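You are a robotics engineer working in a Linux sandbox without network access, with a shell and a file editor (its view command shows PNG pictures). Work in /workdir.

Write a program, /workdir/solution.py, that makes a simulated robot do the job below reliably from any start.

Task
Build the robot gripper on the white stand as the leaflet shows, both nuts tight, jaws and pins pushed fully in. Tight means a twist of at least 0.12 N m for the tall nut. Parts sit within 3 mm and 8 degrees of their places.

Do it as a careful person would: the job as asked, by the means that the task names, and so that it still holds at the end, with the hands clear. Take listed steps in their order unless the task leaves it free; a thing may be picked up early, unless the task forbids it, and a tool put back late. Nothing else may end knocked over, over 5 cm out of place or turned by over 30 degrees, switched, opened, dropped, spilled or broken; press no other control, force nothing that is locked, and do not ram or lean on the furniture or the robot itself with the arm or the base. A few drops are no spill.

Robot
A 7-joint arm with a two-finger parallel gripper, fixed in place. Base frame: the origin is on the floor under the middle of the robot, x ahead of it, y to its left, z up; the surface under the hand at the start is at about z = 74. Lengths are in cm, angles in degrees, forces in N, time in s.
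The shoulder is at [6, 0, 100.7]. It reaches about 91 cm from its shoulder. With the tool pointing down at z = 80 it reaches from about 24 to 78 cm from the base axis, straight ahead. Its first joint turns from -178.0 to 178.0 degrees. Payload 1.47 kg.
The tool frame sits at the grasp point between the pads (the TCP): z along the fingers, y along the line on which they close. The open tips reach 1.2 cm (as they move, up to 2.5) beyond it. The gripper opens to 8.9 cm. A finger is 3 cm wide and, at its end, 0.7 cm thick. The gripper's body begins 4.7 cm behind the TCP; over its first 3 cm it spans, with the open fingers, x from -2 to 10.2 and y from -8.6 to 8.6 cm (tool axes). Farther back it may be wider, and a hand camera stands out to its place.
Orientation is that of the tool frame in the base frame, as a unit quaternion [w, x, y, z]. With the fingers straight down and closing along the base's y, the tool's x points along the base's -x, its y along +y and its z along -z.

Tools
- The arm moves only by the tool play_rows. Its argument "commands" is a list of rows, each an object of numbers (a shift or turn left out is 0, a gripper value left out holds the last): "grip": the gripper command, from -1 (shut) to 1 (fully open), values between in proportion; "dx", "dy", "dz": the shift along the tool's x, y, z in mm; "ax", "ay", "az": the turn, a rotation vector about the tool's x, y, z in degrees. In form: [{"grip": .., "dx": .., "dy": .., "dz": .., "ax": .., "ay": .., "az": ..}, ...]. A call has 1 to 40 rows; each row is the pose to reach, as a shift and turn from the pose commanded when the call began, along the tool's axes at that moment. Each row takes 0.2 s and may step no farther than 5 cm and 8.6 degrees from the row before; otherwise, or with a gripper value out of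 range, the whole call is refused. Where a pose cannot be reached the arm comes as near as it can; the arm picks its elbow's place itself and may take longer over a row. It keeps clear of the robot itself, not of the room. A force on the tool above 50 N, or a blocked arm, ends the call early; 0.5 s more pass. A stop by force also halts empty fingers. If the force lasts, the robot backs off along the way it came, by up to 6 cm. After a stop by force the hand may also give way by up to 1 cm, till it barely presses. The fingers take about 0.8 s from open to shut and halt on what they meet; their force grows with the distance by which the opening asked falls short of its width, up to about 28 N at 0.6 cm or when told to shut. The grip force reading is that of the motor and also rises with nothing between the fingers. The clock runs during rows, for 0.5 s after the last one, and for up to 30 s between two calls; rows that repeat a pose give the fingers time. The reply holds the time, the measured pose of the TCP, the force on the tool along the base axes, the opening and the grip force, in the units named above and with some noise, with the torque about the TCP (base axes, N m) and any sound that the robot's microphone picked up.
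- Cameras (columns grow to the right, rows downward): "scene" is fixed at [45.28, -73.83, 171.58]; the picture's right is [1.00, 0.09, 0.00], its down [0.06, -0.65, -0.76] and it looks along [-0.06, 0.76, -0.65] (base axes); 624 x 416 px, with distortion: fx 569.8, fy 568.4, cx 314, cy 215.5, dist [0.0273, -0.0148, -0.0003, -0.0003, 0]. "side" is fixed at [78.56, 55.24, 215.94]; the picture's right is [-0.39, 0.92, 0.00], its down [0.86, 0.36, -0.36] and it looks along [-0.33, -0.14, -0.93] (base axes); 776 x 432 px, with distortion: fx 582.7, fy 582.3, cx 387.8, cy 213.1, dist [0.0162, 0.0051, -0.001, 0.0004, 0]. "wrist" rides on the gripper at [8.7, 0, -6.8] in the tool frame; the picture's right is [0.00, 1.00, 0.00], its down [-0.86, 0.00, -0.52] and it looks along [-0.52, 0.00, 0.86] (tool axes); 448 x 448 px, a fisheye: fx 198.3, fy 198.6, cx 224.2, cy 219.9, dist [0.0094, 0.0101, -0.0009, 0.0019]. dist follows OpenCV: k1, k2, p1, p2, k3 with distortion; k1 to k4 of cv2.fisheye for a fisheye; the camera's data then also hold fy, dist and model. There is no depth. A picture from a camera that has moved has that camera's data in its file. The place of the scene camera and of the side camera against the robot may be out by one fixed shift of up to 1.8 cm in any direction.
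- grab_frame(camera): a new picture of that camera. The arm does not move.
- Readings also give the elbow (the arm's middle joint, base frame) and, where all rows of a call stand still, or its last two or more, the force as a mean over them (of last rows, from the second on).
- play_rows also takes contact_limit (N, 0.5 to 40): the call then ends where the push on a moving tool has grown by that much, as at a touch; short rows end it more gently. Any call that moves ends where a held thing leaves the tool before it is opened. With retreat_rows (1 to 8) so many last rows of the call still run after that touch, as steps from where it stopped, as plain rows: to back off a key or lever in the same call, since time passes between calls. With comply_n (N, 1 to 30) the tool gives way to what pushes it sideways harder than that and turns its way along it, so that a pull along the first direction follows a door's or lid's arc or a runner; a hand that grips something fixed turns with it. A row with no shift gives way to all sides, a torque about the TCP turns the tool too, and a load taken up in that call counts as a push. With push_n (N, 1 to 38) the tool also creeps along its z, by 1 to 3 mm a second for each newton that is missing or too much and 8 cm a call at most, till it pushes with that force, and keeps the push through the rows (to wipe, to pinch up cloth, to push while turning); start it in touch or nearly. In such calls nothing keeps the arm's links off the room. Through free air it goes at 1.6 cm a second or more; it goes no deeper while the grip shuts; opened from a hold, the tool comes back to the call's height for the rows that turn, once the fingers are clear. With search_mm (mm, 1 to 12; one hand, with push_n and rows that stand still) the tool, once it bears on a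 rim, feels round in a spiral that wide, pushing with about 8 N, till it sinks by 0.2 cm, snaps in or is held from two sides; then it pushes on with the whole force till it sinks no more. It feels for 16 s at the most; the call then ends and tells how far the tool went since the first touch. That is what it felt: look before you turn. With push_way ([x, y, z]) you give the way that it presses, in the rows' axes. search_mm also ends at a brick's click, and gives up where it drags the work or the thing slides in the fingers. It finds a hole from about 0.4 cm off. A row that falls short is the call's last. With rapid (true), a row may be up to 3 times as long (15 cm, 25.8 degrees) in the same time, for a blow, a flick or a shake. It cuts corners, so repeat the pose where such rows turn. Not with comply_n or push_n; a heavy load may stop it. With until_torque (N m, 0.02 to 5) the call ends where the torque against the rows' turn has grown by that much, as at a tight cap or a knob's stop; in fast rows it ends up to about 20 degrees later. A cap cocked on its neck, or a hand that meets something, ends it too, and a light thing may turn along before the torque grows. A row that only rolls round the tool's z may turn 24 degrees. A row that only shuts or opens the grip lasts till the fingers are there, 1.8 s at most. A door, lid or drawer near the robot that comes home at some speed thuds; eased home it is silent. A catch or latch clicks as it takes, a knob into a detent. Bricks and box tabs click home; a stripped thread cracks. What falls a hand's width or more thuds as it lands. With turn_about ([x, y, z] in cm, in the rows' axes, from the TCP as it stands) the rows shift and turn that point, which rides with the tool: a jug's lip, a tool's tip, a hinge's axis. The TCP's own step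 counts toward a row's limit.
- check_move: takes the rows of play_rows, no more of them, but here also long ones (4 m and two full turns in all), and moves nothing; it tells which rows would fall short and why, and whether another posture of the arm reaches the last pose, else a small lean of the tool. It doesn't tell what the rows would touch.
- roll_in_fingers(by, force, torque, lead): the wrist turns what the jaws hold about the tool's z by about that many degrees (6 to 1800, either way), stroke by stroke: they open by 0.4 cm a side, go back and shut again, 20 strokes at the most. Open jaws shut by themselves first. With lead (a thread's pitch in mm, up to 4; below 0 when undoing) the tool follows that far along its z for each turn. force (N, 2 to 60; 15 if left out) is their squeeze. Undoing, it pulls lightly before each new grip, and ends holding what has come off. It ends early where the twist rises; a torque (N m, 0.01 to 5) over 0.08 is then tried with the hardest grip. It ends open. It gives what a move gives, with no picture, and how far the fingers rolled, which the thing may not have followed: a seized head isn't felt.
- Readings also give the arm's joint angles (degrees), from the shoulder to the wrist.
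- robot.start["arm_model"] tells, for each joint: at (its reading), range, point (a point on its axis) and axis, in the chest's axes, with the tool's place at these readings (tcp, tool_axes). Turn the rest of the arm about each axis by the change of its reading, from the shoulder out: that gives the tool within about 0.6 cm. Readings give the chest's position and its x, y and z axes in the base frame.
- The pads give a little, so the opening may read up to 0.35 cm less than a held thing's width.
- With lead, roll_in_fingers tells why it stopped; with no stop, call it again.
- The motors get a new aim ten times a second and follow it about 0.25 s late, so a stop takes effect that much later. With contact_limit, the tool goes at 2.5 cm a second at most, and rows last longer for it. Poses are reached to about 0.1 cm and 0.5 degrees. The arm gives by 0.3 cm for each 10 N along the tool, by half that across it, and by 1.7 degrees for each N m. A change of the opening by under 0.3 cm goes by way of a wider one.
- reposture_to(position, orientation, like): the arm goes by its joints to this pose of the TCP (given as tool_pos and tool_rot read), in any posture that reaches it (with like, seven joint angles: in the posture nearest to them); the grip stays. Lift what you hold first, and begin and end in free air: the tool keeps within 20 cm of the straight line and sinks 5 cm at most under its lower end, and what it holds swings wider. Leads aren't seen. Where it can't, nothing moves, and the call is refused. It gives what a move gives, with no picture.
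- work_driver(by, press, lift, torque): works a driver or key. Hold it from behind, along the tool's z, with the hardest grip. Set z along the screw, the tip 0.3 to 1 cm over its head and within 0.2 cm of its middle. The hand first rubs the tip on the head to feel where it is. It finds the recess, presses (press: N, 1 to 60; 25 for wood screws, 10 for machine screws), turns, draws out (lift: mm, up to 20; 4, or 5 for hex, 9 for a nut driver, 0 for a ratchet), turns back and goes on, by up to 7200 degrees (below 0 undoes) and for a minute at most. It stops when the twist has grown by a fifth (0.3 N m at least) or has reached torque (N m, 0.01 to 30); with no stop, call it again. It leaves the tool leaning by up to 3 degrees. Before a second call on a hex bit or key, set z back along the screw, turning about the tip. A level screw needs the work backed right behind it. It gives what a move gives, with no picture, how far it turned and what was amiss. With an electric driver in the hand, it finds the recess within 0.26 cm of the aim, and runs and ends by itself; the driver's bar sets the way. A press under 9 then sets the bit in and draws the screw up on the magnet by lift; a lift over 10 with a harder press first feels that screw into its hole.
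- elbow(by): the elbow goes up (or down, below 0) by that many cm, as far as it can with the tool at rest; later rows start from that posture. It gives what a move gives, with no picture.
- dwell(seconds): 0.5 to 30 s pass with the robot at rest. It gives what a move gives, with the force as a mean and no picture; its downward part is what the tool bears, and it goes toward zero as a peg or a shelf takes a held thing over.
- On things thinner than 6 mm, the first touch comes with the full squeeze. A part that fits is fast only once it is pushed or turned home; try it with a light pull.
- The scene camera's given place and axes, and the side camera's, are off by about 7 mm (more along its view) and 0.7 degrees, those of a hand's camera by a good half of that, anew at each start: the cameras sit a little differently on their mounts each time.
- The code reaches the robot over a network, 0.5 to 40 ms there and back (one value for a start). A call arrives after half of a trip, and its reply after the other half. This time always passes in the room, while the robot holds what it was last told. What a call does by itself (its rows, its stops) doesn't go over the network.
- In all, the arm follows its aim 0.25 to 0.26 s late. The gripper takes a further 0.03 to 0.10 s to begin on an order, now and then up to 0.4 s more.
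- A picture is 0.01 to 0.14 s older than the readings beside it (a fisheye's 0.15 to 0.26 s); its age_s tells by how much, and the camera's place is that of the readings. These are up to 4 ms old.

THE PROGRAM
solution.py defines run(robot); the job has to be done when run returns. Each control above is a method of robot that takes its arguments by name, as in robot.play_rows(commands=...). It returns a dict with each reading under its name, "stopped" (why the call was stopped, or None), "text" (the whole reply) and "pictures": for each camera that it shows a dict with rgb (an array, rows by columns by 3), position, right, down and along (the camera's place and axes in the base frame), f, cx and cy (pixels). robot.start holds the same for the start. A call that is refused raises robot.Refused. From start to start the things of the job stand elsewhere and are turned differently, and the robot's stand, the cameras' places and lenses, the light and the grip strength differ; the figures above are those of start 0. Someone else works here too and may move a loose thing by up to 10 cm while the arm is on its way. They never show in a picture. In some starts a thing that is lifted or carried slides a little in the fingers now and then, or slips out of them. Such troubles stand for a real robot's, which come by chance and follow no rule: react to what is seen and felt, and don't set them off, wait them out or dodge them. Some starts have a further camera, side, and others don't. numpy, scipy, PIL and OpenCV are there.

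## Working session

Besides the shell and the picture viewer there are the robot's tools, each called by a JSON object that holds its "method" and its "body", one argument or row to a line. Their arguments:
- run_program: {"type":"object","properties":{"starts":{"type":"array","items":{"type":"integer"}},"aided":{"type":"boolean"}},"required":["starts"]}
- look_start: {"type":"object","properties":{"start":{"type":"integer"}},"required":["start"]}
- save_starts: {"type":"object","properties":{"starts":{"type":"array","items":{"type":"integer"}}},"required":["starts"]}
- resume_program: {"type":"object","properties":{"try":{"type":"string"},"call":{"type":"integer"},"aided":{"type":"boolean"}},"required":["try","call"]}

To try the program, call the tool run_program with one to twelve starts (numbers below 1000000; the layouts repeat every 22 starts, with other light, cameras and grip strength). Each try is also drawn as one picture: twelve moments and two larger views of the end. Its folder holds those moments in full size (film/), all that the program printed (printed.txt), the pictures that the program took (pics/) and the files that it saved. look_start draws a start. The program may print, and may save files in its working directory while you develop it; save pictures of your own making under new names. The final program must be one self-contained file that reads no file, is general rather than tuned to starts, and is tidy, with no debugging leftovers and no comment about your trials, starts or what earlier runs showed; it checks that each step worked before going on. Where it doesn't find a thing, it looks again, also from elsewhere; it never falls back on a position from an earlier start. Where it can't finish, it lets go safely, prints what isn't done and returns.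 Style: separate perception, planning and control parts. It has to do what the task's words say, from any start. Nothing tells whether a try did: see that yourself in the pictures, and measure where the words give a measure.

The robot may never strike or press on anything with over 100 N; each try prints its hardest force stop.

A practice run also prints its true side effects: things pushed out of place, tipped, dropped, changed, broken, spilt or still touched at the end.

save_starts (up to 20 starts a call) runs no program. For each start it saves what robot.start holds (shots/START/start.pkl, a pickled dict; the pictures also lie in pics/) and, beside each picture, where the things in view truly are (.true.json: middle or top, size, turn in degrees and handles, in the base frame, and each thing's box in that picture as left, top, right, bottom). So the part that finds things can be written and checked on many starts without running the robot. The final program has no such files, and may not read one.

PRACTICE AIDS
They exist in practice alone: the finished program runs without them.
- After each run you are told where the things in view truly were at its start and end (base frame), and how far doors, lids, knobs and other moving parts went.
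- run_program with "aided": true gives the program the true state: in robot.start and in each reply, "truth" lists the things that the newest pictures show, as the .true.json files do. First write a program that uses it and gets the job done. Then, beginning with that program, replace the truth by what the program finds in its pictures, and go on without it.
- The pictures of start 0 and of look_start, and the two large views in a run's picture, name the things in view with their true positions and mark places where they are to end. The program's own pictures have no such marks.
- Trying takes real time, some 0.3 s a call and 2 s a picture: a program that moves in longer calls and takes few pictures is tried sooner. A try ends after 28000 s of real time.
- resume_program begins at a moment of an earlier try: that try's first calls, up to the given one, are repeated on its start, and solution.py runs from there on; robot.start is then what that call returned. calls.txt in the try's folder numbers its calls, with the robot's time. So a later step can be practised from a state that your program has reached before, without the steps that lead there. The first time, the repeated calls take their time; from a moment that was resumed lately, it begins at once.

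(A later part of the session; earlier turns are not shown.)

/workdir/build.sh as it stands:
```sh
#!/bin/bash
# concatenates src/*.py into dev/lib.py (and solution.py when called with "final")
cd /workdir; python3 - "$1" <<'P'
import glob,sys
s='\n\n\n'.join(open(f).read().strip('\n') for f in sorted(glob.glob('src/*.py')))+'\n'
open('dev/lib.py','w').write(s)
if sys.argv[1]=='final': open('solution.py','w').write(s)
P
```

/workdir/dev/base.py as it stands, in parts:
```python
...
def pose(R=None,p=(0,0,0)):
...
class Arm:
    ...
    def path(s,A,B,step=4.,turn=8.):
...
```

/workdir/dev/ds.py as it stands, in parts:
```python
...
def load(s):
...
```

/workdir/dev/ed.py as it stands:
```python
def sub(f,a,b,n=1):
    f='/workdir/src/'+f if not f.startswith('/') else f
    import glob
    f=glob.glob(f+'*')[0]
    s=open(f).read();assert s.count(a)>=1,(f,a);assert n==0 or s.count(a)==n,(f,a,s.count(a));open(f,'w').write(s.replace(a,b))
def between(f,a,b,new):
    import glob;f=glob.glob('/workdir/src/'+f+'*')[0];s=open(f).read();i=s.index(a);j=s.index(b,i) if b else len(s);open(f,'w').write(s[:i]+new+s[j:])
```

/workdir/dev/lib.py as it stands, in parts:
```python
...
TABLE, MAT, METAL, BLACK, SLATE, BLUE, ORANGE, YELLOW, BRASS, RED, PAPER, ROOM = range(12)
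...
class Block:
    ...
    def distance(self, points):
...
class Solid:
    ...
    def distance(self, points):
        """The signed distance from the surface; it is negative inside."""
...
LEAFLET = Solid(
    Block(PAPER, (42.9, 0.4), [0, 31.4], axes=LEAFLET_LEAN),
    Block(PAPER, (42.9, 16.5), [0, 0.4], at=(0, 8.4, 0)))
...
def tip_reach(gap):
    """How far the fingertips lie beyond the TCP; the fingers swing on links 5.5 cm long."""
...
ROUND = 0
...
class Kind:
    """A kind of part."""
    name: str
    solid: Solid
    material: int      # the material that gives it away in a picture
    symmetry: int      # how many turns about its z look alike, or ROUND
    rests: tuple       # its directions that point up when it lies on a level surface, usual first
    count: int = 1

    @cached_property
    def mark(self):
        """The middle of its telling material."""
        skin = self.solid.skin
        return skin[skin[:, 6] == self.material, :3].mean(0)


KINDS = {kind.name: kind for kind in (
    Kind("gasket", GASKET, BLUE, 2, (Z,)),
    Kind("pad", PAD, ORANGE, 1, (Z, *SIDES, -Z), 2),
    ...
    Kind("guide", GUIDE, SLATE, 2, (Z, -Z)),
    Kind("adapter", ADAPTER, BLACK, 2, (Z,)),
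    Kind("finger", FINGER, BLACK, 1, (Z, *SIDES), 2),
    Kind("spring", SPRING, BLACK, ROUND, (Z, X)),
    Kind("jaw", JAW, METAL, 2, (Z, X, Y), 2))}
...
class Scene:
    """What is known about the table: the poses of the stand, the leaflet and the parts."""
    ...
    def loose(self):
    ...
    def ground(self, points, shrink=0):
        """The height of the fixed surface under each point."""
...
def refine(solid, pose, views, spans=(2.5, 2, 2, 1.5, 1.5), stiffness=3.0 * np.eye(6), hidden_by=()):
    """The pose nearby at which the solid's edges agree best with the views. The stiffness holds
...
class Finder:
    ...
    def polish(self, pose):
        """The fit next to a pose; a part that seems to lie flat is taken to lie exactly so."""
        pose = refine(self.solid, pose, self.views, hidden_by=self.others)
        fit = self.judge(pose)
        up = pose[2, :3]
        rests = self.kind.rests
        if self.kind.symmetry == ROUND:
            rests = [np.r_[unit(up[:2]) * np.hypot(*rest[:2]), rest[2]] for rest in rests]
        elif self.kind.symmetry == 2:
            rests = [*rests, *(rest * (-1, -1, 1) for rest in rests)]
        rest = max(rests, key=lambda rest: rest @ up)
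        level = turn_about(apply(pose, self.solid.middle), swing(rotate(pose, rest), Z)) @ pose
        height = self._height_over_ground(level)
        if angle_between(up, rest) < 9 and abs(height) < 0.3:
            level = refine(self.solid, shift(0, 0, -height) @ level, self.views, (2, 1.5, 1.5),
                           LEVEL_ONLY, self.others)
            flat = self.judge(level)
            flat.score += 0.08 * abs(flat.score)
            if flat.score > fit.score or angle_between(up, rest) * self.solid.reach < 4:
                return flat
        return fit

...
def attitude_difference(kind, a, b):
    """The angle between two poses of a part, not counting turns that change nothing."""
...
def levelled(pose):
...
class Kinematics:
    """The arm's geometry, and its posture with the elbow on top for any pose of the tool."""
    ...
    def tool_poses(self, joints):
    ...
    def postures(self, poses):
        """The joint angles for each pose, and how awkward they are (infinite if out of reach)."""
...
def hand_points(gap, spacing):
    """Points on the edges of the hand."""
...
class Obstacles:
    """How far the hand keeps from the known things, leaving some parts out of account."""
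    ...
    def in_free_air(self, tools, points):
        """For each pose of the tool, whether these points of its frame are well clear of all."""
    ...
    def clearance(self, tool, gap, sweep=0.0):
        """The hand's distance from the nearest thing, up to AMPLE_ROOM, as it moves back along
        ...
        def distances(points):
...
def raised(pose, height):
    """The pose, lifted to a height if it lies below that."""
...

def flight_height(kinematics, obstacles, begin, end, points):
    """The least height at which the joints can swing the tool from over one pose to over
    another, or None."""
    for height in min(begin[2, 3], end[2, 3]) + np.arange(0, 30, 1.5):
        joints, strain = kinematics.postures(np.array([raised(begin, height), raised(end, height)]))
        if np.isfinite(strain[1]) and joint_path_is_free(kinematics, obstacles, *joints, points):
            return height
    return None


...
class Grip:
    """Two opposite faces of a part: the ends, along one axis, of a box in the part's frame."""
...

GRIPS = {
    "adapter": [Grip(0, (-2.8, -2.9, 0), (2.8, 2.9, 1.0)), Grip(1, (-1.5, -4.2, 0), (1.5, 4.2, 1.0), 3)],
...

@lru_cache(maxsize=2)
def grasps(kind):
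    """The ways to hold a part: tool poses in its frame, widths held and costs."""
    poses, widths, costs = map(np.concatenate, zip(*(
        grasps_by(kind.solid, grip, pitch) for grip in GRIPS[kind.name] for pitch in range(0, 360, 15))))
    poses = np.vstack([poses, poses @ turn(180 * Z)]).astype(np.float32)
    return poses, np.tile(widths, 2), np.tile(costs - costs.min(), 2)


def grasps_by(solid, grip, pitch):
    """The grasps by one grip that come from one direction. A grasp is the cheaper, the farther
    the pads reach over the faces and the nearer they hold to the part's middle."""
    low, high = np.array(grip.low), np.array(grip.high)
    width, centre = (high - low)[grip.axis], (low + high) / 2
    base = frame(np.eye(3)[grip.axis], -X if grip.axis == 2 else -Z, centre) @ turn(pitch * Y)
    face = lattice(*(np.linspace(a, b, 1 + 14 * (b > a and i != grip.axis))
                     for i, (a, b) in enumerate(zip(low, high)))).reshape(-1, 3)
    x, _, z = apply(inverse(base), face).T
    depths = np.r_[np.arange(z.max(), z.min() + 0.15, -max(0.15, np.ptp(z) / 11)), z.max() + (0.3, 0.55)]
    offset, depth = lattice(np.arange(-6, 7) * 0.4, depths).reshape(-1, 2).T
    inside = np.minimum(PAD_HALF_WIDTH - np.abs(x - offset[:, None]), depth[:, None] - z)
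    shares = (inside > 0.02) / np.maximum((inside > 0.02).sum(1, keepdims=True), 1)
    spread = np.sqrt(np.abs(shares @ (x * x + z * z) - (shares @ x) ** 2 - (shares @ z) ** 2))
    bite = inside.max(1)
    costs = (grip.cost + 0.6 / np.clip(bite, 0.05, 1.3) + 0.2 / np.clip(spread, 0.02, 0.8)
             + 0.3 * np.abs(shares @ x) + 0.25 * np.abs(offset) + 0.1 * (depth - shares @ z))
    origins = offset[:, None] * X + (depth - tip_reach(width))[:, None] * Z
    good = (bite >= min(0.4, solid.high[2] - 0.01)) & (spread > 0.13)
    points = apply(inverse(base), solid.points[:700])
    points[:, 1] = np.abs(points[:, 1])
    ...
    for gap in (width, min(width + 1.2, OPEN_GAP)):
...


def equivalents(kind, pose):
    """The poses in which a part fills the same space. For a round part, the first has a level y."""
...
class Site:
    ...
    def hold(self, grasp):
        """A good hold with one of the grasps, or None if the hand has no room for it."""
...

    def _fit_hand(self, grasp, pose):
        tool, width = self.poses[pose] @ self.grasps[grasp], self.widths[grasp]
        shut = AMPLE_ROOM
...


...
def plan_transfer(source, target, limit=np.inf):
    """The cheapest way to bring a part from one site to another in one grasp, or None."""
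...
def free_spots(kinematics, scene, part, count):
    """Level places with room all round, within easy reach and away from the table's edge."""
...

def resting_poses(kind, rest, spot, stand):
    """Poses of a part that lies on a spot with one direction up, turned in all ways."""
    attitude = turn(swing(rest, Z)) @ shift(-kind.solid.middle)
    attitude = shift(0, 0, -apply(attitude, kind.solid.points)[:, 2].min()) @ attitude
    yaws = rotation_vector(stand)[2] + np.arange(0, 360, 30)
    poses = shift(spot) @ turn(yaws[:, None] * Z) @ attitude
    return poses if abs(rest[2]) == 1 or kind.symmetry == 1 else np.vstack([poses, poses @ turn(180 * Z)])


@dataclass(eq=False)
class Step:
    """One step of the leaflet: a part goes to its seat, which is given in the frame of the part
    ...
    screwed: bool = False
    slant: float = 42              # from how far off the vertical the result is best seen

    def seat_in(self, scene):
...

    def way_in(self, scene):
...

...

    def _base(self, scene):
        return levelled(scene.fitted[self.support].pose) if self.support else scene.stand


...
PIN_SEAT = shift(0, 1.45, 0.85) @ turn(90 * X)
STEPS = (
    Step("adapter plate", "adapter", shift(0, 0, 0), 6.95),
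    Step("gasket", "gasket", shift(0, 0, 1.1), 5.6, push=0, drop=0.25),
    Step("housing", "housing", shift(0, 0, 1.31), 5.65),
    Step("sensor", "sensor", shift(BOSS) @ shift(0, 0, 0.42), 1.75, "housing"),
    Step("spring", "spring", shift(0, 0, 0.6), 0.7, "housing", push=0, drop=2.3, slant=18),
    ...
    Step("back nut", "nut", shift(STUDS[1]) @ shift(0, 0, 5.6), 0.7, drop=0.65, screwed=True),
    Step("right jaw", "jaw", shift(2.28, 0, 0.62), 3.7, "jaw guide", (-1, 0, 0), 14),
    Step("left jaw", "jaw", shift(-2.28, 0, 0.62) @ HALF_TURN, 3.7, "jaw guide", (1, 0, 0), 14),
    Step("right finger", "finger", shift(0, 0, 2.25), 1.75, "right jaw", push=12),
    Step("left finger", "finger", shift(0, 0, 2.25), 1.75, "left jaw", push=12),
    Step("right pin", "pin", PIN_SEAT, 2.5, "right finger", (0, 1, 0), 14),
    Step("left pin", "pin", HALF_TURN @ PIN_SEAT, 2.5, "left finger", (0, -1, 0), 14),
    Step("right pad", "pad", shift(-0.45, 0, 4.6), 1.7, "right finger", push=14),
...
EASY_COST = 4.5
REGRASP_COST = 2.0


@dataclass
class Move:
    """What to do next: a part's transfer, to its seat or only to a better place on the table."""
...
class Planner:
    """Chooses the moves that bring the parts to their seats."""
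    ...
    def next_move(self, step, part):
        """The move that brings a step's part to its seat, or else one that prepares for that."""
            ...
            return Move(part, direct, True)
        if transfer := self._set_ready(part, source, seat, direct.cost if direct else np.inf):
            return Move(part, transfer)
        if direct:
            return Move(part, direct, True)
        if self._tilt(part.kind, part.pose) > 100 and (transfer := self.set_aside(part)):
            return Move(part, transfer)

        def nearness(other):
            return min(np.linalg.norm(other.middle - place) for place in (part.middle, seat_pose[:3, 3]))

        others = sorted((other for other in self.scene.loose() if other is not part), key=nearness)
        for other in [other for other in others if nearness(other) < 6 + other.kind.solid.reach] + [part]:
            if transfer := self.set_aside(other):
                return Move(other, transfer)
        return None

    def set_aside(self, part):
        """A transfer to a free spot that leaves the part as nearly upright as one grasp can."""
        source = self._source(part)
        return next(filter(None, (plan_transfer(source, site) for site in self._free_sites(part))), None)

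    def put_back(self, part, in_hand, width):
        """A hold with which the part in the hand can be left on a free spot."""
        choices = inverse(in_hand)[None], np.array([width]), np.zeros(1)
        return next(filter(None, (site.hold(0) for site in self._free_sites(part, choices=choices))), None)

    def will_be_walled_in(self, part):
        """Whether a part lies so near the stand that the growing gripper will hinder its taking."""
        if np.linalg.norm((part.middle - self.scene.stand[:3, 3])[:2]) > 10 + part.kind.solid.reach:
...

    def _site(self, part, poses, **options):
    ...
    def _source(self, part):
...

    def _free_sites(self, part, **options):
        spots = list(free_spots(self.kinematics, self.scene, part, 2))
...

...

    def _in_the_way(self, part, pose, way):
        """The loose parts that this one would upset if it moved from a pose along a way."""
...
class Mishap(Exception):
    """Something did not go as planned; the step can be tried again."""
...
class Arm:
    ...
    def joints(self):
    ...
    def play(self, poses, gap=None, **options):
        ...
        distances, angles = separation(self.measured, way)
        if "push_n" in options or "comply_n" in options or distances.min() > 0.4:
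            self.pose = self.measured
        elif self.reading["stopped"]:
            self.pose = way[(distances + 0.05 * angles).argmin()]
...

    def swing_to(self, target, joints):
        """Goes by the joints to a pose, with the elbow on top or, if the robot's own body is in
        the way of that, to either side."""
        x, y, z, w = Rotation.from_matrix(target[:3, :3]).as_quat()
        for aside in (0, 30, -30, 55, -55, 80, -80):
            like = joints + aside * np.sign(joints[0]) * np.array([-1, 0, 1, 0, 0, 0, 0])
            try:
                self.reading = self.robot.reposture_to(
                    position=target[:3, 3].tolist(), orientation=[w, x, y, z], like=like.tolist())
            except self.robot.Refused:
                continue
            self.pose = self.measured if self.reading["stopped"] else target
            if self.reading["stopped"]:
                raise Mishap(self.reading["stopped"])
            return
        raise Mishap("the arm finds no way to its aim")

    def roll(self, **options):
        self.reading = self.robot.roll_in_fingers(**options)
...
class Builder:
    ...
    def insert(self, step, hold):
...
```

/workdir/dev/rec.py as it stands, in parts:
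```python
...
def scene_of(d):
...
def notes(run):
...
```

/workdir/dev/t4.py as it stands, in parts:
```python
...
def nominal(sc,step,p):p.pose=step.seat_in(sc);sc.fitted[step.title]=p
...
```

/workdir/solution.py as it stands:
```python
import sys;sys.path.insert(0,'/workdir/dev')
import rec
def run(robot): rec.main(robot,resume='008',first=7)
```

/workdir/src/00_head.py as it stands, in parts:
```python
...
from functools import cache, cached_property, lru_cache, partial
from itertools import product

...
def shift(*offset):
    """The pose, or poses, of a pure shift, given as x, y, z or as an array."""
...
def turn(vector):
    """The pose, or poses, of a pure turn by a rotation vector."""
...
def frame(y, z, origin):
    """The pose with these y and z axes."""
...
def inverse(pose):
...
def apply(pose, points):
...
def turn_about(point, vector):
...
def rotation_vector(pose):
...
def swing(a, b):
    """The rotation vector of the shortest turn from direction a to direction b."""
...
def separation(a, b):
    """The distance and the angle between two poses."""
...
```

View /workdir/start0/pics/000_scene.png

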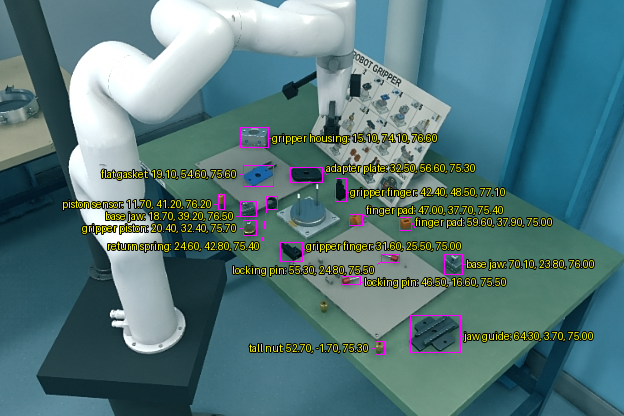

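```bash
cd /workdir && sed -n 75,103p runs/008_start9/log.txt | cut -c1-200; tail -3 runs/008_start9/rec.txt | cut -c1-420; ls runs/009_start10 runs/009_start10/film; python3 -c "
import pickle
s=pickle.load(open('shots/13/start.pkl','rb'));print(s['arm_model']);print(s.keys())"
```

```text
#74 c394 t496 cpu29 in True 0.15 [-0.8, -0.3, -1.8]
#75 c395 t498 cpu29 push 0.14 [-4.1, -2.2, 4.5]
#76 c407 t510 cpu30 check [0.04 0.05 0.25] [ 0.11  0.22 -0.14] TRUE[-0.    0.04 -0.05] tilt 0/0
#77 c407 t510 cpu30 STEP 7 front nut 258
#78 c416 t522 cpu30 locate nut 0.66 0.82 0.10 9.89 TRUE[ 0.15 -5.99  0.05] tilt 0/0
#79 c416 t522 cpu30 plan nut True 2.31 1.60
#80 c417 t528 cpu30 mishap there is no free way for the arm
#81 c426 t540 cpu31 locate nut 0.71 0.79 0.02 4.22 TRUE[ 0.14 -6.01  0.05] tilt 0/0
#82 c426 t540 cpu31 plan nut True 2.32 1.60
#83 c427 t544 cpu31 mishap there is no free way for the arm
#84 c436 t554 cpu31 locate nut 0.70 0.81 0.03 4.70 TRUE[ 0.15 -5.98  0.05] tilt 0/0
#85 c436 t554 cpu31 plan nut True 2.31 1.60
#86 c437 t559 cpu31 mishap there is no free way for the arm
#87 c446 t570 cpu32 locate nut 0.67 0.82 0.01 3.53 TRUE[ 0.15 -5.99  0.05] tilt 0/0
#88 c446 t570 cpu32 plan nut True 2.31 1.60
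#89 c447 t575 cpu32 mishap there is no free way for the arm
#90 c456 t585 cpu32 locate nut 0.68 0.84 0.01 9.31 TRUE[ 0.14 -6.    0.05] tilt 0/0
#91 c456 t585 cpu33 plan nut True 2.32 1.60
#92 c457 t590 cpu33 mishap there is no free way for the arm
#93 c466 t600 cpu33 locate nut 0.69 0.81 0.01 5.06 TRUE[ 0.14 -6.    0.05] tilt 0/0
#94 c466 t600 cpu33 plan nut True 2.33 1.60
#95 c467 t604 cpu33 mishap there is no free way for the arm
#96 c476 t616 cpu34 locate nut 0.69 0.80 0.01 6.45 TRUE[ 0.15 -6.    0.05] tilt 0/0
#97 c476 t616 cpu34 plan nut True 2.31 1.60
#98 c477 t621 cpu34 mishap there is no free way for the arm
#99 c486 t631 cpu34 locate nut 0.69 0.82 0.01 113.14 TRUE[ 0.15 -6.01  0.05] tilt 0/0
#100 c486 t631 cpu34 plan nut True 2.31 1.60
#101 c487 t635 cpu34 mishap there is no free way for the arm
#102 c487 t635 cpu34 END 
485 dwell {'seconds': 0.5} => clock: 631.0 | tool_pos: [75.9, 4.44, 84.3] | tool_rot: [0.104, -0.259, 0.96, -0.022] | ft_force: [0.1, -0.3, -0.3] | mean force: [-0.02, 0.2, 0.08] | torque: [-0.03, 0.01, 0.0] | finger_gap: 8.88 | grip_force: 0.0 | joint angles: [4.1, 44.1, -0.6, 77.4, 0.5, 46.3, 153.2]
486 grab_frame {'camera': 'wrist'} => 
487 reposture_to {'position': [49.51, 25.42, 101.95], 'orientation': [-0.0, 0.92, 0.38, 0.0], 'like': [30.29, 5.01, 0.0, 102.33, 0.0, 72.66, -14.73]} => clock: 635.4 | tool_pos: [49.47, 25.46, 101.92] | tool_rot: [0.0, 0.923, 0.384, 0.002] | ft_force: [0.1, -1.1, -1.2] | torque: [0.01, 0.01, -0.01] | finger_gap: 8.88 | grip_force: 0.0 | joint angles: [27.8, 4.9, 2.6, 102.6, -0.3, 72.4, -14.7]
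runs/009_start10:
calls.txt
film
film.png
log.txt
notes.pkl
pics
printed.txt
rec.txt
solution.py

runs/009_start10/film:
00_0s.png
01_41s.png
02_91s.png
03_150s.png
04_211s.png
05_304s.png
06_420s.png
07_702s.png
08_1031s.png
09_1204s.png
10_1411s.png
11_1584s.png
{'at': [91.23, -0.01, 0.17, 101.95, 0.0, 78.06, -88.59], 'range': [[-175.0, 175.0], [-116.0, 118.0], [-175.0, 175.0], [-3.0, 181.0], [-175.0, 175.0], [-95.0, 178.0], [-175.0, 175.0]], 'point': [[6.0, 0.0, 0.0], [6.0, 0.0, 0.0], [6.0, 0.0, 29.3], [5.87, 5.24, 29.3], [5.02, 40.35, 29.79], [5.02, 40.35, 29.79], [4.83, 47.94, 20.09]], 'axis': [[0.0, 0.0, 1.0], [-0.9998, -0.0214, 0.0], [0.0, -0.0001, 1.0], [-0.9997, -0.0244, 0.0], [-0.0238, 0.9781, -0.207], [-0.9997, -0.0244, -0.0001], [0.0001, -0.0001, -1.0]], 'slides': [False, False, False, False, False, False, False], 'tcp': [4.83, 47.94, 5.11], 'tool_axes': [[-1.0, 0.0002, -0.0001], [0.0002, 1.0, -0.0001], [0.0001, -0.0001, -1.0]]}
dict_keys(['stopped', 'text', 'clock', 'tool_pos', 'tool_rot', 'ft_force', 'torque', 'finger_gap', 'grip_force', 'joint angles', 'elbow', 'chest position', 'chest axes', 'pictures', 'arm_model'])
```

```bash
cd /workdir && ./build.sh && cd dev && cat > /tmp/a.py <<'E'
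import sys;sys.path.insert(0,'/workdir/dev')
from rec import *
N=notes('008_start9');K=N[77]['kin'];d=N[78];sc=scene_of(d['state']);P=Planner(K,sc)
p=[q for q in sc.loose() if q.kind.name=='nut'][0]
m=P.next_move(STEPS[7],p);t=m.transfer.take
print(p.middle,apply(inverse(sc.leaflet),p.middle),K.postures(t.tool))
O=Obstacles(sc);pts=hand_points(9,3.0)
for h in range(84,112,3):
    T=raised(t.tool,h);print(h,K.postures(T)[1],O.in_free_air(T[None],pts),LEAFLET.distance(apply(inverse(sc.leaflet),apply(T,pts))).min())
E
python3 /tmp/a.py; python3 t4.py 7; python3 t4.py 8 15
```

```text
[78.32  4.81 76.05] [ 20.12 -25.57   2.1 ] (array([ 3.36, 52.26,  0.  , 74.78,  3.14, 38.13, -9.72]), array(0.02))
84 0.029570265201254574 [ True] 22.456925468431624
87 0.0398847628321119 [ True] 23.822913346112465
90 0.06061360422791788 [ True] 25.245197027499596
93 0.10227430631251345 [ True] 26.667480708886732
96 0.18847485590522914 [ True] 28.089764390273864
99 0.37302226404630356 [ True] 29.512048071660992
102 0.7802628936962852 [ True] 30.934331753048134
105 1.6999840261864714 [ True] 32.35661543443526
108 inf [ True] 33.77889911582239
111 inf [ True] 35.201182797209526
7 14s W*pin c3.5 w1.4 l0/0 o0.8/1.3 tip[0.55 0.   1.63]
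adapter c0.5 w5.6 l0/0 o1.3/1.3 tip[-0.  -0.   0.3] 0.1s
gasket c3.0 w4.8 l0/0 o0.8/1.3 tip[-0.  -0.4  0. ] 0.3s
housing c1.4 w4.8 l15/15 o1.3/1.3 tip[0.   0.33 2.13] 0.2s
*guide c0.1 w3.2 l6/0 o1.3/1.3 tip[-0.  -0.   0.9] 0.5s
*sensor c1.3 w1.5 l0/0 o1.3/1.3 tip[0.55 0.   3.03] 0.5s
*sensor c0.7 w1.5 l0/0 o1.3/1.3 tip[-0.55 -0.    3.03] 0.5s
*sensor c0.7 w1.5 l0/0 o1.3/1.3 tip[-0.55 -0.    3.03] 0.5s
spring c1.4 w3.0 l0/0 o1.3/1.3 tip[0.  0.  0.9] 0.2s
piston c0.1 w1.2 l0/0 o1.3/1.3 tip[ 0.   -0.    1.82] 0.3s
guide c1.5 w3.2 l0/0 o1.3/0.8 tip[2.  0.  0.9] 0.6s
nut c0.2 w1.6 l0/0 o1.3/1.3 tip[-0.   0.   1.2] 0.1s
nut c0.1 w1.6 l0/0 o1.3/1.3 tip[0.  0.  0.9] 0.1s
jaw c0.8 w2.2 l0/0 o1.3/0.8 tip[-0.  -0.   1.5] 0.8s
jaw c0.7 w2.2 l0/0 o1.3/0.8 tip[-0.  -0.   1.5] 0.3s
finger c0.1 w2.1 l0/0 o1.3/1.3 tip[-0.45  0.    2.51] 0.1s
finger c0.1 w2.1 l0/0 o1.3/1.3 tip[-0.45  0.    2.51] 0.0s
pin c2.6 w1.4 l0/15 o1.3/1.3 tip[-0.55  0.    4.43] 0.1s
*pin c0.5 w1.4 l0/0 o1.3/1.3 tip[-0.4  0.   3.8] 0.3s
*pin c0.1 w1.4 l0/0 o1.3/1.3 tip[ 0.  -0.   3.8] 0.3s
*pin c0.1 w1.4 l0/0 o1.3/1.3 tip[ 0.  -0.   3.8] 0.3s
*pin c0.1 w1.4 l0/0 o1.3/1.3 tip[ 0.  -0.   3.8] 0.3s
*pad c5.4 w2.2 l30/60 o1.3/1.3 tip[-0.73 -0.    0.88] 1.3s
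*pad c0.1 w2.2 l0/0 o1.3/1.3 tip[ 0.25 -0.    1.  ] 3.4s
*pad c5.3 w2.2 l30/60 o1.3/1.3 tip[-0.32 -0.    1.53] 0.3s
pad c0.1 w2.2 l0/0 o1.3/1.3 tip[-0.2   0.    0.55] 0.1s
*pad c3.5 w2.0 l30/30 o1.3/1.3 tip[-0.2   0.06  1.11] 0.9s
pad c0.1 w2.2 l0/0 o1.3/1.3 tip[-0.2  -0.    0.55] 0.1s
8 11s jaw guide NONE 1s | *nut c0.6 w1.6 l0/0 0.8s | *finger c0.1 w2.1 l0/0 1.3s | *finger c1.2 w2.2 l13/0 2.4s | *finger c6.6 w2.2 l60/30 0.4s
15 10s *adapter c4.5 w8.4 l11/0 1.1s | gasket c6.4 w7.8 l2/15 0.6s | *finger c0.2 w2.1 l0/0 0.9s | *finger c6.5 w2.1 l45/45 0.3s | left pin NONE 0s | *pad c0.0 w2.2 l0/0 1.2s | *pad c6.9 w2.2 l30/60 0.3s
```

```bash
cd /workdir/dev && cat >> /tmp/a.py <<'E'
print(m.transfer.cost,t.tool)
b=d['state']['pose'];tg=raised(t.tool@shift(-BACK_OFF*Z),FLIGHT_HEIGHT+3)
print(flight_height(K,O,b,tg,pts))
E
python3 /tmp/a.py | tail -6; grep -n "raised(tool" /workdir/runs/008_start9/solution.py /workdir/src/31*; cat > /tmp/b.py <<'E'
import sys;sys.path.insert(0,'/workdir/dev')
from t4 import *
def setup(s,upto):
    st=pickle.load(open(f'../shots/{s}/start.pkl','rb'));K=Kinematics(st)
    stand,L,g,poses=pickle.load(open(f'../data/scene{s}.pkl','rb'));sc=Scene(stand,L)
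    for p,T in zip(sc.parts,poses):p.pose=T
    for step in STEPS[:upto]:nominal(sc,step,[p for p in sc.loose() if p.kind.name==step.kind][0])
    return K,sc,Planner(K,sc),[p for p in sc.loose() if p.kind.name==STEPS[upto].kind][0]
if __name__=='__main__':
 for s,u in((8,6),(15,14)):
    K,sc,P,p=setup(s,u);print(s,p.middle,np.linalg.norm((p.middle-K.shoulder)[:2]),p.pose[:3,2])
    src=P._source(p);c=src.costs.min(1)+src.grasp_costs;o=np.argsort(c);print(np.isfinite(c).sum(),c[o[:5]])
    for g in o[:3]:
        T=src.poses[src.costs[g].argmin()]@src.grasps[g];print(T[:3,2],K.postures(T),K.postures(raised(T,94)),src.obstacles.clearance(T,src.widths[g]),src.hold(g) is not None)
E
python3 /tmp/b.py
```

```text
111 inf [ True] 35.201182797209526
0.8714982517339129 [[ 0.95  0.19  0.25 77.91]
 [ 0.18 -0.98  0.05  4.73]
 [ 0.26 -0.   -0.97 78.15]
 [ 0.    0.    0.    1.  ]]
84.32472488963431
/workdir/src/31_grasps.py:146:        ends = np.array([shift(self.way) @ tool, behind, raised(tool, TABLE_Z + 20)])
8 [79.86 -2.14 75.61] 73.88988428367264 [ 0.11 -0.1   0.99]
0 [inf inf inf inf inf]
[-0.11  0.1  -0.99] (array([-1.87, 77.58,  0.  , 22.9 ,  5.64, 85.85, 98.38]), array(inf)) (array([-1.99, 64.95,  0.  , 22.9 ,  5.67, 98.43, 99.5 ]), array(inf)) 0.4 False
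[-0.11  0.1  -0.99] (array([-1.88, 77.46,  0.  , 22.9 ,  5.64, 85.97, 98.38]), array(inf)) (array([-2.  , 64.96,  0.  , 22.9 ,  5.67, 98.43, 99.49]), array(inf)) 0.4 False
[-0.11  0.1  -0.99] (array([-1.89, 77.34,  0.  , 22.9 ,  5.64, 86.09, 98.38]), array(inf)) (array([-2.01, 64.96,  0.  , 22.9 ,  5.67, 98.42, 99.48]), array(inf)) 0.4 False
15 [ 32.46 -13.47  74.65] 29.69773395467524 [-0.61  0.79  0.  ]
6 [5.53 5.53 7.34 7.34 7.51]
[-0.43  0.56 -0.71] (array([-35.33,  22.46,   0.  , 128.56,  12.7 ,  73.06,   8.67]), array(0.)) (array([-36.26,   2.88,   0.  , 121.66,  11.65,  99.09,  13.6 ]), array(0.)) -2.1639465322525835 False
[-0.43  0.56 -0.71] (array([-35.33,  22.46,   0.  , 128.56,  12.7 ,  73.06,   8.67]), array(0.)) (array([-36.26,   2.88,   0.  , 121.66,  11.65,  99.09,  13.6 ]), array(0.)) -2.1639465322525835 False
[ 0.53 -0.69 -0.5 ] (array([ 31.94,  53.68,   0.  , 172.9 ,  64.06, -73.48,  48.95]), array(1.91)) (array([  7.08, -86.86,  -0.  , 191.84, -63.67,  56.56,  88.65]), array(inf)) 0.0756443572210912 False
```

```bash
cd /workdir/dev && cat > /tmp/e.py <<'E'
from ed import *
between('31_','GRIPS = {','@lru_cache','''def round_grip(diameter, bottom, top, cost=0.0):
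    return Grip(1, (0, -diameter / 2, bottom), (0, diameter / 2, top), cost)


def end_grip(length, x, y, middle=0.0):
    return Grip(2, (middle - x, -y, 0), (middle + x, y, length), 3)


GRIPS = {
    "adapter": [Grip(0, (-2.8, -2.9, 0), (2.8, 2.9, 1.0)),
                Grip(1, (-1.5, -4.2, 0), (1.5, 4.2, 1.0), 3)],
    "gasket": [Grip(0, (-2.4, -3.3, 0), (2.4, 3.3, 0.2)),
               Grip(1, (-1.8, -3.9, 0), (1.8, 3.9, 0.2), 1.5)],
    "housing": [Grip(0, (-2.4, -3.3, 0), (2.4, 3.3, 3.6)),
                Grip(1, (-1.8, -3.9, 0), (1.8, 3.9, 3.6), 1), end_grip(3.6, 2.4, 3.9)],
    "sensor": [round_grip(1.48, 1.9, 4.15), round_grip(1.0, 0.1, 1.9, 3), end_grip(4.3, 0.3, 0.3)],
    "spring": [round_grip(3.0, 0, 1.55), end_grip(1.55, 1.1, 1.1)],
    "piston": [round_grip(1.18, 1.0, 3.25), round_grip(3.18, 0.15, 0.9, 2), end_grip(3.4, 0.3, 0.3)],
    "guide": [Grip(1, (-4.3, -1.58, 0.6), (4.3, 1.58, 1.9)),
              Grip(1, (-1.8, -3.9, 0), (1.8, 3.9, 0.6), 1),
              Grip(1, (2.4, -1.58, 0), (5.6, 1.58, 0.6), 2),
              Grip(0, (-2.4, 1.6, 0), (2.4, 3.3, 0.6), 3)],
    "nut": [round_grip(1.6, 1.2, 2.52), end_grip(2.6, 0.4, 0.4)],
    "jaw": [Grip(1, (-1.7, -1.1, 1.35), (1.7, 1.1, 2.25)),
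            Grip(0, (-1.7, -1.1, 0), (1.7, 1.1, 2.25), 1),
            *(Grip(axis, (-0.6, -0.6, 2.25), (0.6, 0.6, 3.8), 1) for axis in (0, 1)),
            end_grip(4.0, 0.45, 0.45)],
    "finger": [Grip(1, (-1.1, -1.05, 0), (0.2, 1.05, 4.6)),
               Grip(0, (-1.1, -1.05, 0), (1.1, 1.05, 2.6), 0.5), end_grip(6.3, 0.25, 0.55, -0.45)],
    "pin": [round_grip(1.38, 2.5, 3.95), round_grip(0.45, 0.15, 2.5, 3), end_grip(4.1, 0.2, 0.2)],
    "pad": [Grip(axis, (-1.2, -1.1, 0), (0.8, 1.1, 2.0), float(axis != 1)) for axis in range(3)]}


''')
sub('31_','''    poses, widths, costs = map(np.concatenate, zip(*(
        grasps_by(kind.solid, grip, pitch) for grip in GRIPS[kind.name] for pitch in range(0, 360, 15))))
''','''    poses, widths, costs = map(np.concatenate, zip(*(
        grasps_by(kind.solid, grip, pitch) for grip in GRIPS[kind.name]
        for pitch in range(0, 1 if (kind.symmetry, grip.axis) == (ROUND, 2) else 360, 15))))
''')
sub('31_','min(0.4, solid.high[2] - 0.01)','min(0.27, solid.high[2] - 0.01)')
between('31_','def resting_poses',None,'''def resting_poses(kind, rest, spot, stand):
    """Poses of a part that lies on a spot with one direction up, turned in all ways."""
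    attitude = turn(swing(rest, Z)) @ shift(-kind.solid.middle)
    attitude = shift(0, 0, -apply(attitude, kind.solid.points)[:, 2].min()) @ attitude
    yaws = rotation_vector(stand)[2] + np.arange(0, 360, 30)
    poses = shift(spot) @ turn(yaws[:, None] * Z) @ attitude
    if abs(rest[2]) == 1:
        return poses
    spins = np.linspace(0, 360, kind.symmetry or 8, endpoint=False)
    return (poses[:, None] @ turn(spins[:, None] * Z)).reshape(-1, 4, 4)
''')
sub('32_','push=0, drop=0.25','push=0, drop=0.7');sub('32_','1.1), 5.6,','1.1), 5.15,')
between('32_','        if transfer := self._set_ready(part, source, seat, direct.cost','    def set_aside','''        if transfer := self._set_ready(part, source, seat, direct.cost if direct else np.inf):
            return Move(part, transfer)
        if direct:
            return Move(part, direct, True)
        if transfer := self._turn_over(part, source, seat):
            return Move(part, transfer)

        def nearness(other):
            return min(np.linalg.norm(other.middle - place) for place in (part.middle, seat_pose[:3, 3]))

        for other in sorted(self.scene.loose(), key=nearness):
            if other is not part and nearness(other) < 6 + other.kind.solid.reach:
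                if transfer := self.set_aside(other):
                    return Move(other, transfer)
        return None

''')
between('32_','    def set_aside','    def will_be','''    def set_aside(self, part):
        """A transfer to a free spot that leaves the part as nearly upright as one grasp can."""
        return next(self._to_free_spots(part, self._source(part), part.kind.rests), None)

    def put_back(self, part, in_hand, width):
        """A hold with which the part in the hand can be left on a free spot."""
        choices = inverse(in_hand)[None], np.array([width]), np.zeros(1)
        holds = (self._site(part, poses, choices=choices).hold(0)
                 for poses in self._free_poses(part, (*part.kind.rests, -in_hand[2, :3])))
        return next(filter(None, holds), None)

''')
between('32_','    def _free_sites','    def _in_the_way','''    def _free_poses(self, part, rests):
        """Sets of poses on free spots or, for a grasp whose fingertips reach lower, just over them."""
        spots = list(free_spots(self.kinematics, self.scene, part, 2))
        for height, rest, spot in product((0, 0.4, 0.8), rests, spots):
            yield resting_poses(part.kind, rest, spot + height * Z, self.scene.stand)

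    def _to_free_spots(self, part, source, rests, limit=np.inf):
        """Transfers that leave a part on a free spot, each in a clearly different way."""
        for poses in self._free_poses(part, rests) if source.is_open() else ():
            while len(poses) and (transfer := plan_transfer(source, self._site(part, poses), limit)):
                yield transfer
                poses = poses[[attitude_difference(part.kind, pose, transfer.leave.part) > 70
                               for pose in poses]]

    def _after(self, part, transfer):
        return self._site(part, equivalents(part.kind, settled(part.kind, transfer.leave.part, self.scene)))

    def _set_ready(self, part, source, seat, limit=np.inf):
        """A transfer to a free spot from where the part goes to its seat well under a cost limit."""
        transfers = self._to_free_spots(part, source, part.kind.rests[:1], limit + 1)
        return next((transfer for transfer in islice(transfers, 4)
                     if plan_transfer(self._after(part, transfer), seat, limit - REGRASP_COST)), None)

    def _turn_over(self, part, source, seat):
        """A transfer to a free spot from where one more sets the part ready."""
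        transfers = self._to_free_spots(part, source, part.kind.rests)
        return next((transfer for transfer in islice(transfers, 12 if seat.is_open() else 0)
                     if self._set_ready(part, self._after(part, transfer), seat)), None)

''')
sub('31_','''    def _fit_hand(''','''    def is_open(self):
        """Whether the hand has room for any grasp."""
        return plan_transfer(self, self) is not None

    def _fit_hand(''')
sub('31_','def resting_poses','''def settled(kind, pose, scene):
    """The pose, lowered till the part touches the ground."""
    points = apply(pose, kind.solid.points)
    return shift(0, 0, -(points[:, 2] - scene.ground(points)).min()) @ pose


def resting_poses''')
sub('00_','import product','import islice, product')
sub('12_','''    count: int = 1
''','''    count: int = 1
    reversible: bool = False      # whether it is the same upside down
''')
sub('12_','BLUE, 2, (Z,))','BLUE, 2, (Z,), reversible=True)');sub('12_','ADAPTER, BLACK, 2, (Z,))','ADAPTER, BLACK, 2, (Z,), reversible=True)');sub('12_','BLACK, ROUND, (Z, X))','BLACK, ROUND, (Z, X), reversible=True)')
sub('21_','''        pose = refine(self.solid, pose, self.views, hidden_by=self.others)
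        fit''','''        if self.kind.reversible and pose[2, 2] < 0:
            pose = pose @ turn_about(self.solid.middle, 180 * X)
        pose = refine(self.solid, pose, self.views, hidden_by=self.others)
        fit''')
E
PYTHONPATH=. python3 /tmp/e.py && ../build.sh && (python3 t4.py 0 2 3 7 8 9 > /tmp/o1 & python3 t4.py 10 13 14 15 17 20; wait; cat /tmp/o1)
```

```text
10 9s W*pin c4.1 w1.4 l15/0 | *finger c5.7 w2.1 l30/60 0.4s
13 15s W*jaw c0.2 w2.2 l0/0 | *pin c2.8 w1.4 l30/0 2.3s | *pad c0.0 w2.2 l0/0 2.0s | *pad c5.4 w2.2 l30/60 0.3s
14 21s W*jaw c0.2 w2.2 l0/0 | *finger c1.6 w2.1 l6/0 5.2s | *finger c0.0 w2.1 l0/0 2.8s | *finger c4.8 w2.1 l30/60 0.3s
15 18s *adapter c4.5 w8.4 l11/0 1.3s | gasket c5.5 w7.8 l13/30 1.2s | *finger c0.2 w2.1 l0/0 2.3s | *finger c6.5 w2.1 l45/45 0.3s | *pin c4.1 w1.4 l21/15 0.9s | *pad c0.0 w2.2 l0/0 3.3s | *pad c6.9 w2.2 l30/60 0.2s
17 12s W*pin c2.5 w1.4 l8/15 | *pin c2.8 w1.4 l15/15 1.5s
20 11s *finger c5.5 w2.2 l30/60 0.7s | *pin c1.4 w1.4 l0/0 1.2s | *pin c2.0 w1.4 l0/0 0.5s
0 14s *finger c5.6 w2.2 l30/60 0.5s | *pin c2.0 w1.4 l5/0 1.4s | *pad c3.4 w2.0 l28/30 3.7s | *pad c7.0 w2.0 l30/60 0.5s
2 10s *nut c10.5 w1.6 l33/60 1.0s | *finger c2.5 w2.1 l24/30 0.4s | *pin c2.1 w1.4 l15/15 1.2s | *pin c2.4 w1.4 l1/15 1.1s
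3 15s *spring c4.0 w3.0 l1/45 2.1s | *spring c6.8 w3.0 l30/60 0.3s | *pin c1.4 w1.4 l0/0 0.8s | *pad c3.7 w2.2 l43/30 2.1s | *pad c6.1 w2.2 l30/60 0.8s
7 25s W*pin c2.3 w1.4 l15/15 | *guide c0.1 w3.2 l6/0 1.7s | *sensor c1.3 w1.5 l0/0 2.6s | *sensor c7.1 w1.5 l45/45 0.5s | *pin c10.0 w0.5 l30/60 0.9s | *pad c6.4 w2.2 l30/60 7.8s | *pad c5.3 w2.2 l30/60 0.3s | *pad c3.5 w2.0 l30/30 0.8s
8 13s *guide c8.4 w4.8 l23/30 1.2s | *nut c0.6 w1.6 l0/0 0.9s | *finger c1.2 w2.2 l13/0 3.7s | *finger c7.2 w2.2 l60/30 0.4s
9 13s *nut c0.9 w1.6 l15/15 0.3s | *nut c0.9 w1.6 l15/15 0.3s | *pad c3.5 w2.0 l31/30 3.0s | *pad c7.2 w2.0 l60/30 0.7s
```

```bash
cd /workdir/dev && cat > /tmp/e.py <<'E'
from ed import *
between('32_','    def _free_poses','    def _after','''    def _free_poses(self, part, rests):
        spots = list(free_spots(self.kinematics, self.scene, part, 2))
        return [resting_poses(part.kind, rest, spot, self.scene.stand)
                for rest, spot in product(rests, spots)]

    def _to_free_spots(self, part, source, rests, limit=np.inf):
        """Transfers that leave a part on a free spot, each in a clearly different way."""
        for poses in self._free_poses(part, rests) if source.is_open() else ():
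            while len(poses) and (transfer := self._to_poses(part, source, poses, limit)):
                yield transfer
                poses = poses[[attitude_difference(part.kind, pose, transfer.leave.part) > 70
                               for pose in poses]]

    def _to_poses(self, part, source, poses, limit):
        """A transfer to one of some poses or, if that allows a much better grasp, to just over it."""
        best = None
        for height in RELEASE_HEIGHTS:
            best = plan_transfer(source, self._site(part, shift(height * Z) @ poses), limit) or best
            limit = min(limit, best.cost if best else np.inf) - 1.2
            if limit < 3:
                break
        return best

''')
sub('32_','''        holds = (self._site(part, poses, choices=choices).hold(0)
                 for poses in self._free_poses(part, (*part.kind.rests, -in_hand[2, :3])))
''','''        places = self._free_poses(part, (*part.kind.rests, -in_hand[2, :3]))
        holds = (self._site(part, shift(height * Z) @ poses, choices=choices).hold(0)
                 for poses, height in product(places, RELEASE_HEIGHTS))
''')
sub('32_','REGRASP_COST = 2.0\n','REGRASP_COST = 2.0\nRELEASE_HEIGHTS = (0, 0.4, 0.8)\n')
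sub('32_','''    def _base(self, scene):
        return levelled(scene.fitted[self.support].pose) if self.support else scene.stand
''','''    def poses_on_way(self, scene):
        """The poses that the part goes through, from its seat outward."""
        shorts = np.arange(0, self.travel + self.drop + 0.2, 0.3)
        return shift(-shorts[:, None] * self.way_in(scene)) @ self.seat_in(scene)

    def squared(self, pose, scene):
        """The seat, moved sideways and turned about the vertical as far as a measured pose is."""
        kind, seat = KINDS[self.kind], self.seat_in(scene)
        pose = min(equivalents(kind, pose), key=lambda pose: separation(pose, seat)[1])
        yaw = rotation_vector(pose @ inverse(seat)) * Z * (kind.symmetry != ROUND)
        middle = apply(seat, kind.solid.middle)
        return (shift((apply(pose, kind.solid.middle) - middle) * (1, 1, 0))
                @ turn_about(middle, yaw) @ seat)

    def pushing_pose(self, kinematics, scene):
        """The pose in which the edge of the shut fingers touches the fitted part from behind."""
        way = self.way_in(scene)
        touch = apply(scene.fitted[self.title].pose, self.tail)
        tool = frame(np.cross(Z, way), -Z, touch - 1.55 * way + (tip_reach(0) - 0.4) * Z)
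        tools = np.array([tool, tool @ HALF_TURN])
        return tools[kinematics.postures(tools)[1].argmin()]

    def _base(self, scene):
        return scene.fitted[self.support].pose if self.support else scene.stand
''')
sub('32_','''    slant: float = 42 ''','''    tail: tuple = None             # where to push a part that has to be fully in
    slant: float = 42 ''')
sub('32_','"jaw guide", (-1, 0, 0), 14)','"jaw guide", (-1, 0, 0), 14, tail=JAW_TAIL)')
sub('32_','@ HALF_TURN, 3.7, "jaw guide", (1, 0, 0), 14)','@ HALF_TURN, 3.7, "jaw guide", (1, 0, 0), 14,\n         tail=JAW_TAIL)')
sub('32_','(0, 1, 0), 14)','(0, 1, 0), 14, tail=PIN_TAIL)');sub('32_','(0, -1, 0), 14)','(0, -1, 0), 14, tail=PIN_TAIL)')
sub('32_','STEPS = (','JAW_TAIL, PIN_TAIL = (1.7, 0, 1.95), (0, 0, 4.1)\nSTEPS = (')
sub('30_','''def flight_height(''','''def joint_stops(kinematics, begin, end):
    """Postures that split a swing of the joints into pieces in which the tool strays little."""
    places = kinematics.tool_poses(np.linspace(begin, end, 15))[:, :3, 3]
    strays = np.linalg.norm(places - np.linspace(places[0], places[-1], 15), axis=1)
    if strays.max() < 15 and places[:, 2].min() > places[[0, -1], 2].min() - 3:
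        return [end]
    middle = (begin + end) / 2
    return joint_stops(kinematics, begin, middle) + joint_stops(kinematics, middle, end)


def flight_height(''')
between('40_','    def swing_to','    def roll','''    def swing_to(self, target, joints):
        """Goes by the joints to a pose, with the elbow on top or, if the robot's own body is in
        the way of that, to either side. Returns whether the robot found a way."""
        x, y, z, w = Rotation.from_matrix(target[:3, :3]).as_quat()
        for aside in (0, 30, 55, 80, -30, -55):
            like = joints + aside * np.sign(joints[0]) * np.array([-1, 0, 1, 0, 0, 0, 0])
            try:
                self.reading = self.robot.reposture_to(
                    position=target[:3, 3].tolist(), orientation=[w, x, y, z], like=like.tolist())
            except self.robot.Refused:
                continue
            self.pose = self.measured if self.reading["stopped"] else target
            if self.reading["stopped"]:
                raise Mishap(self.reading["stopped"])
            return True
        return False

''')
sub('40_','''        if "push_n" in options or "comply_n" in options or distances.min() > 0.4:
            self.pose = self.measured
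''','''        if "left the tool" in (self.reading["stopped"] or ""):
            self.pose = self.measured
            raise Mishap("the part has slipped out of the fingers")
        if "push_n" in options or distances.min() > 0.4:
            self.pose = self.measured
''')
E
PYTHONPATH=. python3 /tmp/e.py; cd ..; grep -h -o "stopped: [^|]*" runs/*/rec.txt | sed 's/[0-9.]\+/N/g' | sort | uniq -c | sort -rn | head; grep -h "search_mm" runs/008_start10/rec.txt | head -2 | cut -c1-900; grep -h "roll_in" runs/009_start10/rec.txt | tail -1 | cut -c1-900; grep -l -i "short" runs/*/rec.txt runs/*/calls.txt | head -3
```

```text
      2 stopped: the twist at the wrist rose to the torque asked for
      1 stopped: the grip shut on nothing
83 play_rows {'commands': 5, 'push_n': 8.0, 'push_way': [0.0, 0.0, 1.0], 'search_mm': 3} => clock: 142.1 | tool_pos: [46.93, -1.93, 79.38] | tool_rot: [0.003, 1.0, -0.001, 0.001] | ft_force: [0.1, -6.4, 1.2] | mean force: [-0.93, -0.06, 5.15] | torque: [-0.07, -0.04, 0.11] | finger_gap: 5.59 | grip_force: 27.6 | joint angles: [-1.4, 7.0, -1.1, 141.4, -0.5, 31.5, -2.1] | the tool went since the first touch: [-0.07, 0.11, -0.06]
161 play_rows {'commands': 5, 'push_n': 8.0, 'push_way': [-0.0, -0.0, 1.0], 'search_mm': 3} => clock: 259.7 | tool_pos: [46.99, -1.96, 82.83] | tool_rot: [0.0, 1.0, -0.004, 0.008] | ft_force: [2.2, -3.4, 3.3] | mean force: [-0.17, 0.14, 4.91] | torque: [-0.02, 0.11, 0.06] | finger_gap: 4.81 | grip_force: 28.2 | joint angles: [-1.8, 1.5, -0.9, 141.0, 0.0, 36.5, -2.4] | the tool went since the first touch: [-0.1, 0.05, -0.05]
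414 roll_in_fingers {'by': 1800, 'force': 15, 'torque': 0.2, 'lead': 1.0} => clock: 917.9 | tool_pos: [50.01, -2.01, 86.35] | tool_rot: [0.003, 0.873, -0.489, -0.002] | ft_force: [0.5, 0.5, -0.1] | mean force: [0.11, 0.1, -0.13] | torque: [0.02, 0.0, -0.04] | finger_gap: 2.5 | grip_force: 0.1 | joint angles: [0.1, 3.1, -2.7, 131.6, 0.0, 45.7, 55.9] | fingers rolled: 323.0 | strokes: 4 | stopped: the twist at the wrist rose to the torque asked for
```

```bash
cd /workdir; grep -h -A1 "push_n" runs/009_start10/rec.txt | sed 's/tool_rot[^|]*|//; s/| torque.*//; s/clock[^|]*|//' | grep -v '^--' | cut -c1-220 | sed -n 5,20p
```

```text
452 play_rows {'commands': 5, 'push_n': 14, 'push_way': [1.0, 0.0, 0.0]} =>  tool_pos: [47.0, -4.6, 86.88] |  ft_force: [2.0, -13.5, -0.3] | mean force: [1.75, -11.73, -1.2] 
453 play_rows {'commands': 1} =>  tool_pos: [47.0, -4.61, 86.86] |  ft_force: [0.0, 0.6, 0.5] | mean force: [0.08, -0.25, 0.19] 
493 play_rows {'commands': 5, 'push_n': 14, 'push_way': [-1.0, 0.0, -0.0]} =>  tool_pos: [46.93, 0.5, 86.86] |  ft_force: [-0.5, 13.2, 2.4] | mean force: [-0.67, 11.35, 1.64] 
494 play_rows {'commands': 1} =>  tool_pos: [46.92, 0.52, 86.86] |  ft_force: [-0.1, 0.8, 0.1] | mean force: [0.14, 0.17, 0.17] 
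531 play_rows {'commands': 5, 'push_n': 12, 'push_way': [-0.0, -0.0, 1.0]} =>  tool_pos: [47.02, -3.77, 89.91] |  ft_force: [-2.8, 0.6, 11.1] | mean force: [-2.98, 0.84, 9.85] 
532 play_rows {'commands': 1} =>  tool_pos: [47.04, -3.78, 89.91] |  ft_force: [0.4, 0.7, 0.6] | mean force: [0.16, 0.09, -0.11] 
698 play_rows {'commands': 5, 'push_n': 12, 'push_way': [0.0, 0.0, 1.0], 'search_mm': 3} =>  tool_pos: [47.01, -0.07, 89.83] |  ft_force: [-2.3, -4.8, 9.7] | mean force: [-1.53, 0.53, 6.45] 
699 play_rows {'commands': 1} =>  tool_pos: [46.99, -0.07, 89.82] |  ft_force: [0.6, 0.8, -0.8] | mean force: [-0.09, -0.03, 0.19] 
743 play_rows {'commands': 5, 'push_n': 14, 'push_way': [1.0, 0.0, 0.0]} =>  tool_pos: [44.25, -4.82, 87.6] |  ft_force: [-13.1, -1.3, 7.8] | mean force: [-13.11, -0.86, 6.68] 
744 play_rows {'commands': 1} =>  tool_pos: [44.28, -4.77, 87.61] |  ft_force: [-0.4, -0.1, 0.1] | mean force: [-0.35, 0.13, 0.11] 
817 play_rows {'commands': 5, 'push_n': 14, 'push_way': [1.0, 0.0, -0.0]} =>  tool_pos: [44.07, 0.85, 87.66] |  ft_force: [-13.8, -0.3, 7.6] | mean force: [-12.32, -0.12, 6.46] 
818 play_rows {'commands': 1} =>  tool_pos: [44.12, 0.9, 87.65] |  ft_force: [-0.2, 0.1, -0.6] | mean force: [-0.24, -0.1, 0.09] 
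889 play_rows {'commands': 5, 'push_n': 14, 'push_way': [-0.0, 0.0, 1.0]} =>  tool_pos: [47.08, -3.59, 92.44] |  ft_force: [-3.2, -0.4, 13.8] | mean force: [-3.33, -0.68, 12.5] 
890 play_rows {'commands': 1} =>  tool_pos: [47.06, -3.59, 92.44] |  ft_force: [0.2, 0.1, 0.2] | mean force: [0.03, -0.36, -0.07] 
927 play_rows {'commands': 5, 'push_n': 14, 'push_way': [0.0, -0.0, 1.0]} =>  tool_pos: [47.03, -0.21, 93.0] |  ft_force: [-3.0, 0.9, 13.1] | mean force: [-2.99, 0.65, 11.99] 
928 play_rows {'commands': 1} =>  tool_pos: [46.99, -0.21, 92.99] |  ft_force: [-0.5, 0.0, 0.8] | mean force: [-0.01, 0.03, 0.26] 
```

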